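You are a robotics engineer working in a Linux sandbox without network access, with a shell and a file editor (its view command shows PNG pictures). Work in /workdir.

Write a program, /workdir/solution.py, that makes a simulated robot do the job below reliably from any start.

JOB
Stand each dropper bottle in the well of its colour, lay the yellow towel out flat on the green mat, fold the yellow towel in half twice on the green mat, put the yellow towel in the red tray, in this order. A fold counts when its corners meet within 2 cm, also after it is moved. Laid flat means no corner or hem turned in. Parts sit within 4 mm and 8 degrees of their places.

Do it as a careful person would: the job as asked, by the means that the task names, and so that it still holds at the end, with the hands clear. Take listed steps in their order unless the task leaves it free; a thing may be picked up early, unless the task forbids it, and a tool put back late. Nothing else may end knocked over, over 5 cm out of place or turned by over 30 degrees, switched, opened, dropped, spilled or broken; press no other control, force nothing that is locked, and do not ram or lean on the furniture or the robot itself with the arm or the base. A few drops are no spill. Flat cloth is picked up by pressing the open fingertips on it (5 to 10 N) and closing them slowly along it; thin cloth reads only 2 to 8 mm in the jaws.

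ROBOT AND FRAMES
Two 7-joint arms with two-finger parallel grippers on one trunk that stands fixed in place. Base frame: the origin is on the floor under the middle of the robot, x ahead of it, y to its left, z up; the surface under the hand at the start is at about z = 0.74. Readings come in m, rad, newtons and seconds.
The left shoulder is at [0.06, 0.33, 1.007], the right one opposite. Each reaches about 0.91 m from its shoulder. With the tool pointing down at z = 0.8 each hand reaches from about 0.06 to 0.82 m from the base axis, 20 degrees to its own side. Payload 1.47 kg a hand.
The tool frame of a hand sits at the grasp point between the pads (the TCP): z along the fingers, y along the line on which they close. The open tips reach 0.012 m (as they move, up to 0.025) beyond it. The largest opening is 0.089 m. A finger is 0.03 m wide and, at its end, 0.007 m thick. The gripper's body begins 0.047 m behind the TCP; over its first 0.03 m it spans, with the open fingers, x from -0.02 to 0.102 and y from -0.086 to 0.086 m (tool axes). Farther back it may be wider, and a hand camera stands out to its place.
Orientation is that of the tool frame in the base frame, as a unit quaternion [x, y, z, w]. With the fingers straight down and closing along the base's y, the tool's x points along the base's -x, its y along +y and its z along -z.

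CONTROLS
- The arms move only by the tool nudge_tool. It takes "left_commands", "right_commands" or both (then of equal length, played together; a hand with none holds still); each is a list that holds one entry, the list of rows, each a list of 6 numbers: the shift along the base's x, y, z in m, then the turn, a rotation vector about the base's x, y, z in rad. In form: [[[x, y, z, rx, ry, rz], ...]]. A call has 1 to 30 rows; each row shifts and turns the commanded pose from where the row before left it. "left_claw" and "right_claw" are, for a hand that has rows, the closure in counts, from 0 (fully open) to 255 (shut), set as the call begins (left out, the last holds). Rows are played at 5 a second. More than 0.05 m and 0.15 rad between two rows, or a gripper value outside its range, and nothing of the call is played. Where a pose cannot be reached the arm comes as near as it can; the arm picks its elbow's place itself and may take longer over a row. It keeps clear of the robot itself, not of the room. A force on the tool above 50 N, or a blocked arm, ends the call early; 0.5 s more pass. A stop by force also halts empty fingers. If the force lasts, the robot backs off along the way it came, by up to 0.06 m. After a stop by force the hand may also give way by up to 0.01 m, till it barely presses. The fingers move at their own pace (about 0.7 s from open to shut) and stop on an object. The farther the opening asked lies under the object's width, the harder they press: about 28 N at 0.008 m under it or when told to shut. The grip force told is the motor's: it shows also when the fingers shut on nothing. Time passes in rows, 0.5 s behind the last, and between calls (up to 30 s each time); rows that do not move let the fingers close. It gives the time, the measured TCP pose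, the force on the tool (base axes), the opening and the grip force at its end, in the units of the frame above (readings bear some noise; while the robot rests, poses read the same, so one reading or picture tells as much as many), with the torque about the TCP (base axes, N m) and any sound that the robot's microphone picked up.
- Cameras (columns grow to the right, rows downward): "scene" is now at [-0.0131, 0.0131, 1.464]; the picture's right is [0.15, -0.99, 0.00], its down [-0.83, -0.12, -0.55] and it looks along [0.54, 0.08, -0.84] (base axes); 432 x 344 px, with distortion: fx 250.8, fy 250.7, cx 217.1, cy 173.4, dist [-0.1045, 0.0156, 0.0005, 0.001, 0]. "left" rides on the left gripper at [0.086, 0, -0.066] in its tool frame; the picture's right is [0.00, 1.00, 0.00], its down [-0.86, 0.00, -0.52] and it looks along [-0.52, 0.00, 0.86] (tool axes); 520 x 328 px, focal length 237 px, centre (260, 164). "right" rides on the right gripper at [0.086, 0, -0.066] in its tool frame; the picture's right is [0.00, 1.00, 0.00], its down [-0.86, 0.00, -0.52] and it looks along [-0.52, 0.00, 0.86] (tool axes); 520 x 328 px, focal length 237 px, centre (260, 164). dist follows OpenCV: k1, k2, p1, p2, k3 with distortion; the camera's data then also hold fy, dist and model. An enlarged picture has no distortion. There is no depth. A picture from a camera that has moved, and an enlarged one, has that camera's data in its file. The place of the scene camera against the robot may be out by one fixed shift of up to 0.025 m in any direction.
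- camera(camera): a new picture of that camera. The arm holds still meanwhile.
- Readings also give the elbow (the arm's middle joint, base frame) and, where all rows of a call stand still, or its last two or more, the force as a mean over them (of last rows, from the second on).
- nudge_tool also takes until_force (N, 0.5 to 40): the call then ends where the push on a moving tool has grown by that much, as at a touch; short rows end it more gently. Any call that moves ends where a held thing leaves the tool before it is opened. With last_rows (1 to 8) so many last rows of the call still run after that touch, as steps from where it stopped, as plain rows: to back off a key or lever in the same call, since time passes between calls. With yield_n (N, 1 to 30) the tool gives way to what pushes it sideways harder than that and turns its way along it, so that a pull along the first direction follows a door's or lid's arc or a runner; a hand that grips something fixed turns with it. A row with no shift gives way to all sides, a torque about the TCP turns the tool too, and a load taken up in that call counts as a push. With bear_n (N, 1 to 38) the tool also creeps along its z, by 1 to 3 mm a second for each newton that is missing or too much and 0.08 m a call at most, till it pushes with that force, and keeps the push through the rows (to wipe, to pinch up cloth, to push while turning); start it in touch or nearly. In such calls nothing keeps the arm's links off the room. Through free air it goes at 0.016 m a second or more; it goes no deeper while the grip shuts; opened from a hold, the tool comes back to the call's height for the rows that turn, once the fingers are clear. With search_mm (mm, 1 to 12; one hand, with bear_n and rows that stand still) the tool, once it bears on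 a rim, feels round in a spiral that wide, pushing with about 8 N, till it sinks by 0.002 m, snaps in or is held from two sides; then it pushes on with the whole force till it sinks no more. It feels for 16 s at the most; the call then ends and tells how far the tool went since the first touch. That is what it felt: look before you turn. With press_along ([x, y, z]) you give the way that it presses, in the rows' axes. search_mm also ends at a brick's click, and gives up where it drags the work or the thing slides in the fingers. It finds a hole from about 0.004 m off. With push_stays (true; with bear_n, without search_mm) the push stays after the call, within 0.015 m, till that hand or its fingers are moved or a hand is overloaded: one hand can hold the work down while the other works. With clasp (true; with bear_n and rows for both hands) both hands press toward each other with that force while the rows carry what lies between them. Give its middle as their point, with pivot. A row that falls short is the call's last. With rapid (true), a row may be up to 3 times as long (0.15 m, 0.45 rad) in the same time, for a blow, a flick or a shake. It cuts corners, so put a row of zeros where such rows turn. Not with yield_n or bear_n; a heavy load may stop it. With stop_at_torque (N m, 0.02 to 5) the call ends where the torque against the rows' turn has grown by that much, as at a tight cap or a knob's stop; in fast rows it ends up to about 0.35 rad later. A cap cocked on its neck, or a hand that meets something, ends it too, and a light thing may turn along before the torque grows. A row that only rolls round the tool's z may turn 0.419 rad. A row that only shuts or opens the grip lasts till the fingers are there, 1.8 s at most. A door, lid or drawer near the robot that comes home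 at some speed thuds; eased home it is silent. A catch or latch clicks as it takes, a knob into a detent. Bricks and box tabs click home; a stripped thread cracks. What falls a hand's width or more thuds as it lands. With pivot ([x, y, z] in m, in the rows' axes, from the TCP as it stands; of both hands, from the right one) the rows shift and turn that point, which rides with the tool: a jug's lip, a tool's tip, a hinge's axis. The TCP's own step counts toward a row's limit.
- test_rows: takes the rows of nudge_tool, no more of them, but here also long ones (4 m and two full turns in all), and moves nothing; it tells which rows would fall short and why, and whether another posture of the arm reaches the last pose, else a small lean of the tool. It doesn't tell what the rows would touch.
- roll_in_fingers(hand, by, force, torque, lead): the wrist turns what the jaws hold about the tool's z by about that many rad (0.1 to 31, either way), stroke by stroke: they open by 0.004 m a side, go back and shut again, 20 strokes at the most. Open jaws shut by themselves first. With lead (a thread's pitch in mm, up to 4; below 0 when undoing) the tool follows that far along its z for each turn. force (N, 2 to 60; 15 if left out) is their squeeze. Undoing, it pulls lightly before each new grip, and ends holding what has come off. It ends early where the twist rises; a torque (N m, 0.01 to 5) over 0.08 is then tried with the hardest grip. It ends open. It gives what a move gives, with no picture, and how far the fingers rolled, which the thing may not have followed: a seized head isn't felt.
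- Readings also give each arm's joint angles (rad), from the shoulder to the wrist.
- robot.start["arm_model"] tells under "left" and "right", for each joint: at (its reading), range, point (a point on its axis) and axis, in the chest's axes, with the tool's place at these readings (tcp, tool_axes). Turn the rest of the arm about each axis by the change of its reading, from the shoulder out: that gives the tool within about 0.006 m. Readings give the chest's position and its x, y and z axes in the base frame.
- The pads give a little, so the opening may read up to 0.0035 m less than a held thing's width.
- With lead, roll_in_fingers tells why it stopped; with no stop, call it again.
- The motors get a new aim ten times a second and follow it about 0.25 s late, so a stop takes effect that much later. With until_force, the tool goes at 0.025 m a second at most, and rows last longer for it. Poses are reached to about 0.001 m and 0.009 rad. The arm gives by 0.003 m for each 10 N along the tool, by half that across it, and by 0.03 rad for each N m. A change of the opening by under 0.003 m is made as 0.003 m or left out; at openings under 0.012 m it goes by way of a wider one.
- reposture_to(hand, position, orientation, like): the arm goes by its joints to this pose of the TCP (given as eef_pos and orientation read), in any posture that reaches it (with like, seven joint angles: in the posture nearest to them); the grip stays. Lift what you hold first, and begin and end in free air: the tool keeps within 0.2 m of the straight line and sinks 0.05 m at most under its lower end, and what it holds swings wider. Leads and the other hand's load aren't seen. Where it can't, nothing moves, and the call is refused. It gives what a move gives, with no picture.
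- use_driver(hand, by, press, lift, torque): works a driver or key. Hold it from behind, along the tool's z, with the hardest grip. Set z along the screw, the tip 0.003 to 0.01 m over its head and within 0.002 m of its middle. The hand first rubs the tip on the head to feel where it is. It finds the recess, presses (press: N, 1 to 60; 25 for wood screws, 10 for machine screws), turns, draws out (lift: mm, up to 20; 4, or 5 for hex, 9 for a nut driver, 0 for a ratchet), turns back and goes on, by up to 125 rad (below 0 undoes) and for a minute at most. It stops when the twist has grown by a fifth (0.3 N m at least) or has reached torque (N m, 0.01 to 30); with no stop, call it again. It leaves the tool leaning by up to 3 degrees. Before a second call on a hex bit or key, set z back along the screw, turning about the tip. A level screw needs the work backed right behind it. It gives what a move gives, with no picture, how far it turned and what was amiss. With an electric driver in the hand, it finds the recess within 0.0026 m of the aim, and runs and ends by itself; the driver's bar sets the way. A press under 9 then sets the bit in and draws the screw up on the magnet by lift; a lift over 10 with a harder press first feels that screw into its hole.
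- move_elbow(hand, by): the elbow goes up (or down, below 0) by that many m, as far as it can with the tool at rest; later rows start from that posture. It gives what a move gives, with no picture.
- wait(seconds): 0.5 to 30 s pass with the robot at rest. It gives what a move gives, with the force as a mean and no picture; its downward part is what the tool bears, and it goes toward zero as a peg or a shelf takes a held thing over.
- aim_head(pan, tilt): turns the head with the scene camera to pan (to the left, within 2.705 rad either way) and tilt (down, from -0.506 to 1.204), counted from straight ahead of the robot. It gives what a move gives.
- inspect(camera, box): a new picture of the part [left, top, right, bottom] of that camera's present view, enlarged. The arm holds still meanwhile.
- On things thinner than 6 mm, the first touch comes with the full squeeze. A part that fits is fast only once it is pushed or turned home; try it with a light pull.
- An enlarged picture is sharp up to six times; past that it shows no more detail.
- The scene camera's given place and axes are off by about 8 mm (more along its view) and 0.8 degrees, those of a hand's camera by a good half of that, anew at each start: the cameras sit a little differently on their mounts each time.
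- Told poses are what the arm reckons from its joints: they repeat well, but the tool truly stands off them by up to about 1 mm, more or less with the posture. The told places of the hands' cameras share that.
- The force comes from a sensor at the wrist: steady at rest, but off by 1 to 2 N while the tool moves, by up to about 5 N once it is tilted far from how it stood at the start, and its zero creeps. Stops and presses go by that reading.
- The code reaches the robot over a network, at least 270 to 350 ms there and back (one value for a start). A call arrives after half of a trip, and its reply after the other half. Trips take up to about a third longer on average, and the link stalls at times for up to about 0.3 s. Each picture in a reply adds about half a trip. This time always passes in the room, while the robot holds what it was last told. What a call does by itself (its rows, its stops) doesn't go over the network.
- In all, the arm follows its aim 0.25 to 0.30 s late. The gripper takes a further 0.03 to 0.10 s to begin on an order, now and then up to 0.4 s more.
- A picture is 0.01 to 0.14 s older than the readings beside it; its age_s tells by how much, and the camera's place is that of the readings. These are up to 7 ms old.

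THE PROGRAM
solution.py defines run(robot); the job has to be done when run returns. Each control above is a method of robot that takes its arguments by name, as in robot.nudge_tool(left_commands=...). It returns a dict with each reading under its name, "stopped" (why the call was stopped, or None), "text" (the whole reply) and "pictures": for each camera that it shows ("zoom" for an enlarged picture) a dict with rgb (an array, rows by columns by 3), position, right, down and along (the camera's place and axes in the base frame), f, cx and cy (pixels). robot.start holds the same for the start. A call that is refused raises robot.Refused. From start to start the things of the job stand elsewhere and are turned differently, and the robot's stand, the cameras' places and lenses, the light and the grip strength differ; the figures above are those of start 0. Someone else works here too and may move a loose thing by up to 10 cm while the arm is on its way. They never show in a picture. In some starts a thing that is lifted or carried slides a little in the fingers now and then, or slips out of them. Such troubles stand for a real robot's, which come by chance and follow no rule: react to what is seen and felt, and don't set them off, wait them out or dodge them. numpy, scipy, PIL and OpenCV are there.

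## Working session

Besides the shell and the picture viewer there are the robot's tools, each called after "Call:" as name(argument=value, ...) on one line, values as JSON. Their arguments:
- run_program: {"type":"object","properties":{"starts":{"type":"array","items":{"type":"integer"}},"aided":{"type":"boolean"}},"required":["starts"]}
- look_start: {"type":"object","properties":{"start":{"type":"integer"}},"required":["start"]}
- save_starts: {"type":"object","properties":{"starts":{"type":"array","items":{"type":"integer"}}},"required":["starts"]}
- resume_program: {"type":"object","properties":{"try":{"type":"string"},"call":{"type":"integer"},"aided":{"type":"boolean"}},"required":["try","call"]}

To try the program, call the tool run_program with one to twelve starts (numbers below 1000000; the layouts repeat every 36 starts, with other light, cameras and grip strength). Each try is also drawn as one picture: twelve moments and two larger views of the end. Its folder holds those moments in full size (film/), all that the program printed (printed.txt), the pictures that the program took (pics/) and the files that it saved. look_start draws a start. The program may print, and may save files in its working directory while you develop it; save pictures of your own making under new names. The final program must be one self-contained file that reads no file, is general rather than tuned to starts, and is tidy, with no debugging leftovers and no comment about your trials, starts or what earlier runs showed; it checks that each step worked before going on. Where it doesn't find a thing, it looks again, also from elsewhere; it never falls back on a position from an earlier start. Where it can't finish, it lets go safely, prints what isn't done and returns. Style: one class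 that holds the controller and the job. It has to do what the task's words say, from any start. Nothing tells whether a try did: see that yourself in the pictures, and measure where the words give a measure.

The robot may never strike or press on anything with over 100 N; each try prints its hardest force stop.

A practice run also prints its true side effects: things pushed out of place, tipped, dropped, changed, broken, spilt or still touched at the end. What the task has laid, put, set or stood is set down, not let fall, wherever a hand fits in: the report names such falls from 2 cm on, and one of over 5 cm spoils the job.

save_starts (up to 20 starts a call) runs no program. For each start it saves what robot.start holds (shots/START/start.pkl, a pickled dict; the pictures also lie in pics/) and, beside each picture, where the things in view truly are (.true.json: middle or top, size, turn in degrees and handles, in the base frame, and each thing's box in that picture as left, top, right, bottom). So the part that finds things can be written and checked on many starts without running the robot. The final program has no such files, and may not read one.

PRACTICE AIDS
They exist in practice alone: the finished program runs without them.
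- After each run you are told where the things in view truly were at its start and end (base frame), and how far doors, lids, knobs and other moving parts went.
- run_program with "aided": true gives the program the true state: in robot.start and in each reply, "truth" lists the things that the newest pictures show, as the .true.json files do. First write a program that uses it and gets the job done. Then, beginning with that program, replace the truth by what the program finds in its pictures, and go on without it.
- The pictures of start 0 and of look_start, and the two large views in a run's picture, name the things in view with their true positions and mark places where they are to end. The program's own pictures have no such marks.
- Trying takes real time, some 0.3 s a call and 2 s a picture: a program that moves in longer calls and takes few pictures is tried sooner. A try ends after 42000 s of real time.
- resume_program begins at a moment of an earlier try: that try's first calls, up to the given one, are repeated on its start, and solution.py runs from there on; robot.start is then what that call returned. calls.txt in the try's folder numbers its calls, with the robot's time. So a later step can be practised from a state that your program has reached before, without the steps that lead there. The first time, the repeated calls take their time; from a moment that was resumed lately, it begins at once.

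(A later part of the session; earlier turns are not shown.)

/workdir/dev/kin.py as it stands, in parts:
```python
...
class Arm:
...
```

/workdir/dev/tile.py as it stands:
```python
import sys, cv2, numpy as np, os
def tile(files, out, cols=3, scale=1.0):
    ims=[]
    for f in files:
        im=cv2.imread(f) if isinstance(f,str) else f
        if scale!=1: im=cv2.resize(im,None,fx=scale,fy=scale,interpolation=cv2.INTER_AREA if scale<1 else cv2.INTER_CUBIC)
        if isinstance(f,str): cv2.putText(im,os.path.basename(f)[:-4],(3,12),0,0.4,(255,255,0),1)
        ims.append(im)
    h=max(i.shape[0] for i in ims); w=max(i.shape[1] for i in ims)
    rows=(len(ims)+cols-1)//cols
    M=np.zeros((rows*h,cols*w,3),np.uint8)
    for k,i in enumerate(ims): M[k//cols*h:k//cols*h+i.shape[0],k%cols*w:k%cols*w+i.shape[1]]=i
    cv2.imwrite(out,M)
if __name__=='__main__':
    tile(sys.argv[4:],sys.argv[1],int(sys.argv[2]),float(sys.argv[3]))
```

```bash
cd /workdir
cut -c1-250 runs/006_start18/log.txt | sed 's/| l .*j7/j7/' | head -50; for s in 0 3 11; do grep -v posture runs/006_start$s/log.txt | cut -c1-170; echo; done;  python3 dev/tile.py dev/v.png 6 0.58 $(for s in 0 3 11; do ls runs/006_start$s/pics/*.png | grep -v 000_ ; done)
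```

```text
    towel own [[0.53, -0.353, 0.741], [0.611, -0.285, 0.741], [0.617, -0.291, 0.797], [0.512, -0.256, 0.741]] open 0.21 top 0.797 
   posture left want [-0.83 -0.6   0.8   2.15  0.42  1.45 -0.18] got [-0.78 -0.57  0.77  2.16  0.39  1.43 -0.15] ymax 0.498
   posture right want [ 0.22 -0.37 -0.    2.17 -0.    1.34  0.22] got [ 0.23 -0.38 -0.01  2.17 -0.    1.34  0.22] ymax -0.026
[2 t=8 real=18] flipped j7=0.2 sw=-0.01 ym=-0.18
   posture left want [-0.93 -0.66  0.86  2.15  0.49  1.48 -0.24] got [-0.94 -0.67  0.86  2.14  0.49  1.48 -0.25] ymax 0.358
[5 t=15 real=34] pred [-1.99 -0.38  2.1   1.85  0.71  0.62 -0.61] got [-1.96 -0.4   2.06  1.84  0.74  0.64 -0.62] j7=-0.6 sw=0.38 ym=0.36
[6 t=17 real=40] pred [-2.28 -0.68  2.48  1.13  0.82  1.3  -1.24] got [-2.26 -0.68  2.46  1.13  0.83  1.3  -1.25] j7=-1.2 sw=0.45 ym=0.32
   posture left want [-2.14 -0.79  2.15  1.11  1.06  1.42 -1.31] got [-2.13 -0.8   2.12  1.1   1.08  1.43 -1.32] ymax 0.325
[8 t=22 real=51] pred [-1.06 -0.96  1.6   2.03  1.    0.91  0.06] got [-1.06 -0.97  1.6   2.03  1.    0.91  0.06] j7=0.1 sw=1.02 ym=0.20
[9 t=24 real=56] pred [-1.37 -0.99  1.36  1.74  0.76  1.29  0.52] got [-1.37 -0.99  1.36  1.74  0.76  1.29  0.52] j7=0.5 sw=1.19 ym=0.20
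[10 t=28 real=64] pred [-1.89 -0.22  1.91  2.04  0.74  0.99 -1.58] got [-1.86 -0.24  1.87  2.03  0.77  1.02 -1.6 ] j7=-1.6 sw=0.25 ym=0.41
[11 t=31 real=72] pred [-1.08 -1.09  1.42  2.1   0.87  0.93  0.4 ] got [-1.08 -1.09  1.42  2.1   0.87  0.92  0.41] j7=0.4 sw=1.18 ym=0.19
[12 t=33 real=77] pred [-0.86 -0.7   1.13  2.39  0.77  1.01 -0.43] got [-0.87 -0.72  1.13  2.39  0.79  1.02 -0.44] j7=-0.4 sw=0.74 ym=0.30
[13 t=35 real=81] pred [-1.16 -0.54  1.14  2.34  0.58  1.07 -0.55] got [-1.15 -0.54  1.14  2.34  0.58  1.07 -0.55] j7=-0.6 sw=0.55 ym=0.37
[14 t=36 real=85] pred [-2.17 -0.75  1.98  1.54  0.69  1.28  0.07] got [-2.17 -0.75  1.97  1.54  0.71  1.29  0.06] j7=0.1 sw=0.73 ym=0.33
[15 t=40 real=92] pred [-1.17 -0.54  1.64  1.89  0.57  1.26  0.46] got [-1.17 -0.55  1.64  1.89  0.57  1.26  0.46] j7=0.5 sw=0.61 ym=0.30
[16 t=43 real=100] pred [-1.1  -0.29  1.81  1.95  0.31  1.14 -0.5 ] got [-1.1  -0.3   1.81  1.95  0.32  1.14 -0.5 ] j7=-0.5 sw=0.32 ym=0.35
[17 t=46 real=106] pred [-0.43 -0.75  0.82  2.54  0.56  1.22 -0.06] got [-0.43 -0.75  0.82  2.54  0.56  1.22 -0.07] j7=-0.1 sw=0.66 ym=0.36
[18 t=49 real=113] pred [-0.36 -0.53  0.38  2.53  0.21  1.11 -1.4 ] got [-0.36 -0.52  0.38  2.53  0.21  1.12 -1.4 ] j7=-1.4 sw=0.24 ym=0.42
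[19 t=52 real=120] pred [-0.9  -0.08  0.99  2.18 -0.15  0.77  0.7 ] got [-0.84 -0.07  0.94  2.18 -0.16  0.76  0.71] j7=0.7 sw=0.06 ym=0.46
   posture left want [-1.49 -0.64  1.42  2.14  0.64  0.9   0.14] got [-1.48 -0.61  1.43  2.15  0.6   0.88  0.16] ymax 0.459
[21 t=56 real=129] pred [-1.02 -0.81  1.08  2.1   0.6   1.25  0.35] got [-1.02 -0.81  1.08  2.11  0.6   1.25  0.35] j7=0.3 sw=0.93 ym=0.27
[22 t=58 real=132] pred [-1.7  -0.66  1.79  1.74  0.64  1.05  0.09] got [-1.71 -0.66  1.79  1.73  0.65  1.07  0.09] j7=0.1 sw=0.71 ym=0.28
[23 t=61 real=139] pred [-2.13 -0.27  2.05  1.73  0.71  1.25 -1.54] got [-2.11 -0.28  2.02  1.73  0.72  1.26 -1.55] j7=-1.6 sw=0.29 ym=0.41
[24 t=64 real=147] pred [-1.98 -0.81  1.93  1.96  1.09  0.48 -0.3 ] got [-1.99 -0.81  1.94  1.96  1.09  0.47 -0.31] j7=-0.3 sw=0.75 ym=0.37
[25 t=67 real=153] pred [-1.99 -1.03  1.79  0.97  0.74  1.29  0.59] got [-2.   -1.03  1.8   0.96  0.74  1.29  0.6 ] j7=0.6 sw=1.12 ym=0.23
[26 t=69 real=157] pred [-1.29 -0.76  1.5   1.74  0.67  1.36  0.57] got [-1.28 -0.76  1.49  1.74  0.68  1.36  0.56] j7=0.6 sw=0.91 ym=0.25
[27 t=72 real=165] pred [-0.84 -0.09  1.08  1.96  0.54  1.11 -1.4 ] got [-0.82 -0.08  1.06  1.96  0.53  1.1  -1.39] j7=-1.4 sw=0.08 ym=0.45
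   posture left want [-1.42 -0.59  1.35  1.9   1.02  1.45 -1.69] got [-1.39 -0.52  1.37  1.91  0.96  1.39 -1.66] ymax 0.448
[29 t=76 real=173] pred [-1.65 -0.69  1.8   1.6   1.14  1.34 -1.49] got [-1.65 -0.69  1.8   1.6   1.14  1.34 -1.48] j7=-1.5 sw=0.75 ym=0.27
[30 t=80 real=182] pred [-1.65 -0.94  1.42  2.15  0.98  1.31 -0.37] got [-1.65 -0.96  1.41  2.15  0.99  1.32 -0.38] j7=-0.4 sw=1.05 ym=0.37
[31 t=82 real=187] pred [-1.21 -0.89  1.17  1.89  0.8   1.66 -0.46] got [-1.2  -0.89  1.17  1.89  0.8   1.66 -0.46] j7=-0.5 sw=1.10 ym=0.24
    towel own [[0.313, -0.342, 0.742], [0.366, -0.305, 0.741], [0.362, -0.2, 0.741], [0.278, -0.277, 0.748]] open 0.18 top 0.813 
[2 t=8 real=21] flipped | l [0.4201, 0.2501, 1.0499] F[0.1, -0.1, -0.1] w0.0889 j7=-0.2 sw=0.55 ym=0.36 | r [0.4198, -0.2498, 1.0499] F[0.2, -0.7, -0.2] w0.0889 j7=0.2 sw
[5 t=14 real=44] touch | r [0.3244, -0.3192, 0.7674] F[0.6, -0.1, 1.7] w0.035 j7=-1.0 sw=-0.07 ym=-0.22 STOP
[7 t=21 real=111] shut | r [0.3241, -0.3187, 0.7674] F[-0.4, -0.8, 8.0] w0.0023 j7=-1.0 sw=-0.07 ym=-0.22
    towel own [[0.312, -0.353, 0.745], [0.372, -0.304, 0.741], [0.362, -0.199, 0.741], [0.287, -0.277, 0.741]] open 0.18 top 0.809 
[9 t=26 real=152] hang | l [0.4201, 0.2502, 1.0499] F[-0.1, -0.2, -0.1] w0.0889 j7=-0.2 sw=0.55 ym=0.36 | r [0.4589, 0.1744, 1.1774] F[-0.3, 0.3, 0.0] w0.0023 j7=0.8 sw=-
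    towel own [[0.457, 0.168, 1.136], [0.463, 0.211, 0.935], [0.516, 0.272, 0.85], [0.551, 0.13, 1.007]] open 0.1 top 1.201 
   (11 nudge_tool) right hand out of reach, approached as far as the arm can: row 3 (row 3: the arm would meet the other arm; sho
[11 t=28 real=169] laid | l [0.4071, 0.2635, 1.0184] F[2.7, 20.7, -30.9] w0.0889 j7=-0.2 sw=0.47 ym=0.37 | r [0.4629, 0.2094, 1.1429] F[-2.4, -20.8, 31.0] w0.0023 j7=1.0 
    towel own [[0.46, 0.207, 1.101], [0.466, 0.238, 0.903], [0.515, 0.289, 0.814], [0.492, 0.135, 0.974]] open 0.1 top 1.167 
   (13 nudge_tool) right hand out of reach, approached as far as the arm can: row 2 (row 2: the arm would meet the other arm; sho
[14 t=33 real=194] look | r [0.4116, 0.0827, 0.994] F[0.4, 0.0, -0.1] w0.0889 j7=1.4 sw=-0.04 ym=0.15
    towel own [[0.485, 0.133, 0.743], [0.446, 0.262, 0.741], [0.478, 0.307, 0.744], [0.485, 0.188, 0.743]] open 0.23 top 0.823 
    towel own [[0.485, 0.133, 0.743], [0.446, 0.262, 0.741], [0.478, 0.307, 0.744], [0.485, 0.188, 0.743]] open 0.23 top 0.823 
[19 t=42 real=249] touch | l [0.4805, 0.2812, 0.7708] F[-2.4, -0.1, 1.5] w0.035 j7=-1.1 sw=-0.18 ym=0.52 STOP
[21 t=50 real=411] shut | l [0.4855, 0.2825, 0.7718] F[1.1, 0.3, 8.3] w0.0068 j7=-1.1 sw=-0.18 ym=0.52
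    towel own [[0.483, 0.146, 0.743], [0.421, 0.323, 0.755], [0.497, 0.313, 0.741], [0.484, 0.191, 0.743]] open 0.21 top 0.82 
[23 t=54 real=476] hang | l [0.4561, -0.0248, 1.1748] F[-0.3, -0.4, -0.7] w0.0061 j7=-0.6 sw=0.84 ym=0.34 | r [0.3993, -0.3497, 0.9993] F[0.2, -0.6, -0.4] w0.0889 j7=0.1 
    towel own [[0.544, -0.109, 1.031], [0.458, -0.019, 1.057], [0.52, -0.102, 1.106], [0.54, -0.027, 1.023]] open 0.14 top 1.197 
[25 t=58 real=526] laid | l [0.456, 0.2049, 0.7954] F[-0.2, 0.2, 0.5] w0.0061 j7=-1.3 sw=0.34 ym=0.35 | r [0.3993, -0.3495, 0.9993] F[0.2, -0.5, -0.2] w0.0889 j7=0.1 sw=-
    towel own [[0.497, 0.011, 0.743], [0.451, 0.226, 0.744], [0.441, 0.108, 0.744], [0.505, 0.082, 0.743]] open 0.28 top 0.789 
[28 t=64 real=554] look | l [0.4164, 0.0743, 0.9944] F[0.5, -0.7, -0.9] w0.0889 j7=0.0 sw=1.18 ym=0.26
    towel own [[0.497, 0.011, 0.743], [0.451, 0.226, 0.744], [0.441, 0.107, 0.744], [0.505, 0.082, 0.743]] open 0.29 top 0.796 

    towel own [[0.319, -0.287, 0.741], [0.387, -0.262, 0.741], [0.425, -0.241, 0.792], [0.327, -0.19, 0.755]] open 0.19 top 0.804 
[2 t=8 real=18] flipped | l [0.4194, 0.2504, 1.0499] F[-0.1, -0.1, 0.0] w0.0887 j7=-0.1 sw=0.54 ym=0.36 | r [0.4198, -0.2502, 1.05] F[0.1, -0.3, 0.0] w0.0887 j7=0.2 sw=0.
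[5 t=13 real=44] touch | r [0.3384, -0.2711, 0.7678] F[0.1, 0.1, 1.4] w0.0348 j7=-0.4 sw=-0.02 ym=-0.20 STOP
[7 t=16 real=71] shut | r [0.341, -0.2715, 0.7688] F[1.6, -0.7, 6.3] w0.0032 j7=-0.4 sw=-0.02 ym=-0.20
    towel own [[0.323, -0.288, 0.748], [0.399, -0.264, 0.741], [0.427, -0.247, 0.789], [0.335, -0.204, 0.741]] open 0.19 top 0.801 
[9 t=21 real=118] hang | l [0.4194, 0.2505, 1.0498] F[0.1, 0.1, 0.0] w0.0887 j7=-0.1 sw=0.54 ym=0.36 | r [0.5081, 0.1246, 1.1765] F[0.1, 0.1, -0.2] w0.0029 j7=0.5 sw=0.00
    towel own [[0.51, 0.124, 1.145], [0.5, 0.179, 0.941], [0.577, 0.085, 0.91], [0.485, 0.151, 0.974]] open 0.15 top 1.194 
[11 t=26 real=157] laid | l [0.4193, 0.2506, 1.0498] F[0.2, 0.2, 0.2] w0.0887 j7=-0.1 sw=0.54 ym=0.36 | r [0.5068, -0.1752, 0.771] F[-0.1, 0.3, 0.1] w0.0029 j7=-1.5 sw=-0
    towel own [[0.508, -0.192, 0.744], [0.491, 0.068, 0.743], [0.574, 0.02, 0.743], [0.478, 0.002, 0.743]] open 0.34 top 0.785 
[14 t=34 real=190] look | r [0.4681, 0.0245, 0.9948] F[0.3, 0.1, 0.0] w0.0887 j7=0.6 sw=0.58 ym=0.09
    towel own [[0.508, -0.2, 0.741], [0.492, 0.068, 0.743], [0.574, 0.02, 0.743], [0.477, 0.003, 0.743]] open 0.35 top 0.784 
    towel own [[0.508, -0.2, 0.741], [0.492, 0.068, 0.743], [0.574, 0.02, 0.743], [0.477, 0.003, 0.743]] open 0.35 top 0.784 
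[19 t=44 real=227] touch | l [0.5012, 0.045, 0.7717] F[-0.1, 0.4, 1.7] w0.0352 j7=-0.1 sw=-0.51 ym=0.47 STOP
[21 t=51 real=339] shut | l [0.5037, 0.0448, 0.7706] F[1.7, 0.6, 7.0] w0.0068 j7=-0.1 sw=-0.50 ym=0.47
    towel own [[0.501, -0.197, 0.741], [0.488, 0.071, 0.743], [0.574, 0.021, 0.743], [0.478, 0.005, 0.746]] open 0.33 top 0.775 
[23 t=55 real=386] hang | l [0.508, -0.0737, 1.1754] F[0.8, 0.3, -1.1] w0.0036 j7=-0.2 sw=0.39 ym=0.38 | r [0.3983, -0.3494, 0.9953] F[0.1, 0.1, -0.2] w0.0887 j7=-0.3 sw=
    towel own [[0.502, -0.115, 0.965], [0.501, -0.099, 1.049], [0.618, -0.091, 1.046], [0.535, -0.103, 1.117]] open 0.13 top 1.187 
[25 t=60 real=440] laid | l [0.507, 0.1564, 0.7959] F[0.0, 0.0, 0.1] w0.0036 j7=-1.3 sw=0.41 ym=0.31 | r [0.3985, -0.3492, 0.9955] F[0.2, 0.2, -0.1] w0.0887 j7=-0.3 sw=0.
    towel own [[0.489, -0.003, 0.743], [0.496, 0.125, 0.743], [0.576, 0.05, 0.76], [0.477, 0.135, 0.746]] open 0.22 top 0.788 
[28 t=65 real=472] look | l [0.4676, 0.0262, 0.9946] F[1.0, 0.7, -0.7] w0.0887 j7=0.3 sw=0.83 ym=0.28
    towel own [[0.489, -0.004, 0.743], [0.496, 0.125, 0.743], [0.576, 0.049, 0.758], [0.478, 0.131, 0.745]] open 0.23 top 0.79 

    towel own [[0.396, -0.337, 0.741], [0.46, -0.301, 0.745], [0.441, -0.199, 0.741], [0.354, -0.272, 0.749]] open 0.23 top 0.792 
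[2 t=8 real=18] flipped | l [0.4198, 0.2501, 1.0499] F[-0.1, -0.5, 0.0] w0.0889 j7=-0.1 sw=0.55 ym=0.36 | r [0.4196, -0.2501, 1.0497] F[-0.2, -0.3, -0.3] w0.0889 j7=0.2 s
[5 t=14 real=41] touch | r [0.4054, -0.3139, 0.7657] F[0.1, 0.0, 1.3] w0.0348 j7=-1.2 sw=0.01 ym=-0.21 STOP
[7 t=18 real=74] shut | r [0.406, -0.3134, 0.7657] F[-1.5, -0.2, 7.2] w0.0039 j7=-1.1 sw=0.01 ym=-0.21
    towel own [[0.397, -0.334, 0.753], [0.46, -0.301, 0.747], [0.442, -0.2, 0.741], [0.365, -0.273, 0.743]] open 0.21 top 0.787 
[9 t=23 real=129] hang | l [0.4199, 0.2502, 1.0499] F[0.1, -0.7, -0.2] w0.0889 j7=-0.1 sw=0.55 ym=0.36 | r [0.5589, 0.1748, 1.1771] F[0.6, -0.4, 1.3] w0.0036 j7=0.5 sw=-0
    towel own [[0.556, 0.174, 1.151], [0.583, 0.17, 1.145], [0.591, 0.246, 0.934], [0.564, 0.25, 1.047]] open 0.08 top 1.215 
[11 t=27 real=173] laid | l [0.4198, 0.2502, 1.0499] F[0.5, -0.2, 0.3] w0.0889 j7=-0.1 sw=0.55 ym=0.36 | r [0.5592, -0.1246, 0.773] F[-0.3, 0.1, 0.0] w0.0036 j7=-1.1 sw=-
    towel own [[0.559, -0.143, 0.752], [0.555, -0.035, 0.743], [0.619, 0.166, 0.743], [0.529, 0.086, 0.743]] open 0.27 top 0.797 
[14 t=34 real=206] look | r [0.5199, 0.0728, 0.9964] F[0.6, 0.4, 1.3] w0.0889 j7=1.3 sw=-0.16 ym=0.14
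    towel own [[0.546, -0.146, 0.744], [0.555, -0.035, 0.743], [0.619, 0.166, 0.743], [0.529, 0.086, 0.743]] open 0.29 top 0.791 
    towel own [[0.546, -0.146, 0.744], [0.555, -0.035, 0.743], [0.619, 0.166, 0.743], [0.529, 0.086, 0.743]] open 0.29 top 0.791 
[19 t=44 real=249] touch | l [0.6132, 0.1415, 0.7688] F[0.0, 0.1, 1.1] w0.0343 j7=-1.0 sw=-0.59 ym=0.51 STOP
[21 t=47 real=290] shut | l [0.6149, 0.1415, 0.7688] F[-0.9, -0.1, 8.4] w0.0023 j7=-1.0 sw=-0.59 ym=0.51
    towel own [[0.545, -0.146, 0.745], [0.555, -0.035, 0.743], [0.617, 0.152, 0.759], [0.527, 0.086, 0.743]] open 0.28 top 0.79 
[23 t=52 real=348] hang | l [0.5584, -0.0247, 1.1755] F[0.8, 0.2, -1.9] w0.0023 j7=-0.5 sw=0.41 ym=0.37 | r [0.3994, -0.3514, 0.9975] F[0.0, -0.4, 0.8] w0.0889 j7=0.0 sw=
    towel own [[0.6, -0.052, 0.826], [0.561, -0.051, 0.964], [0.56, -0.026, 1.162], [0.57, -0.07, 0.959]] open 0.11 top 1.188 
[25 t=56 real=391] laid | l [0.5589, 0.2061, 0.7963] F[0.3, -0.5, 0.3] w0.0023 j7=-1.4 sw=0.53 ym=0.30 | r [0.3995, -0.3513, 0.9976] F[0.2, -0.3, 0.5] w0.0889 j7=0.0 sw=-
    towel own [[0.59, -0.115, 0.749], [0.584, -0.004, 0.743], [0.555, 0.215, 0.786], [0.556, -0.032, 0.768]] open 0.41 top 0.788 
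[28 t=62 real=423] look | l [0.5179, 0.0757, 0.995] F[0.5, 0.2, -0.9] w0.0889 j7=0.0 sw=0.84 ym=0.27
    towel own [[0.59, -0.115, 0.749], [0.584, -0.004, 0.743], [0.547, 0.231, 0.751], [0.555, -0.032, 0.769]] open 0.44 top 0.778 
```

View /workdir/dev/v.png

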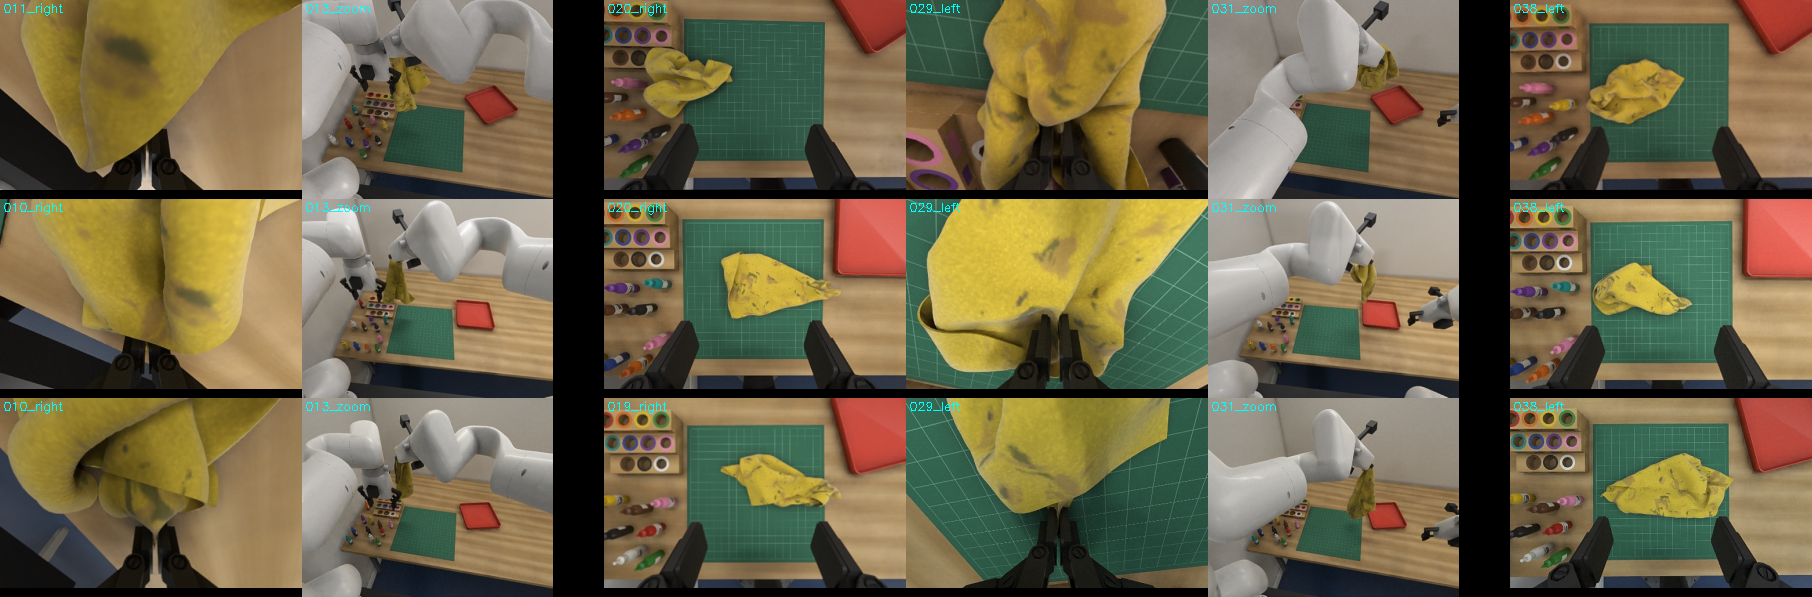

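```bash
cd /workdir
python3 - <<'E'
import cv2,sys
sys.path.insert(0,'dev'); from tile import tile
ims=[]
for f in ('006_start3/pics/020_right','006_start3/pics/038_left','006_start11/pics/019_right','006_start11/pics/038_left'):
    im=cv2.imread(f'runs/{f}.png')[60:240,130:430]; ims.append(cv2.resize(im,None,fx=2.4,fy=2.4,interpolation=cv2.INTER_CUBIC))
tile(ims,'dev/v.png',2)
E
```

```text
(no output)
```

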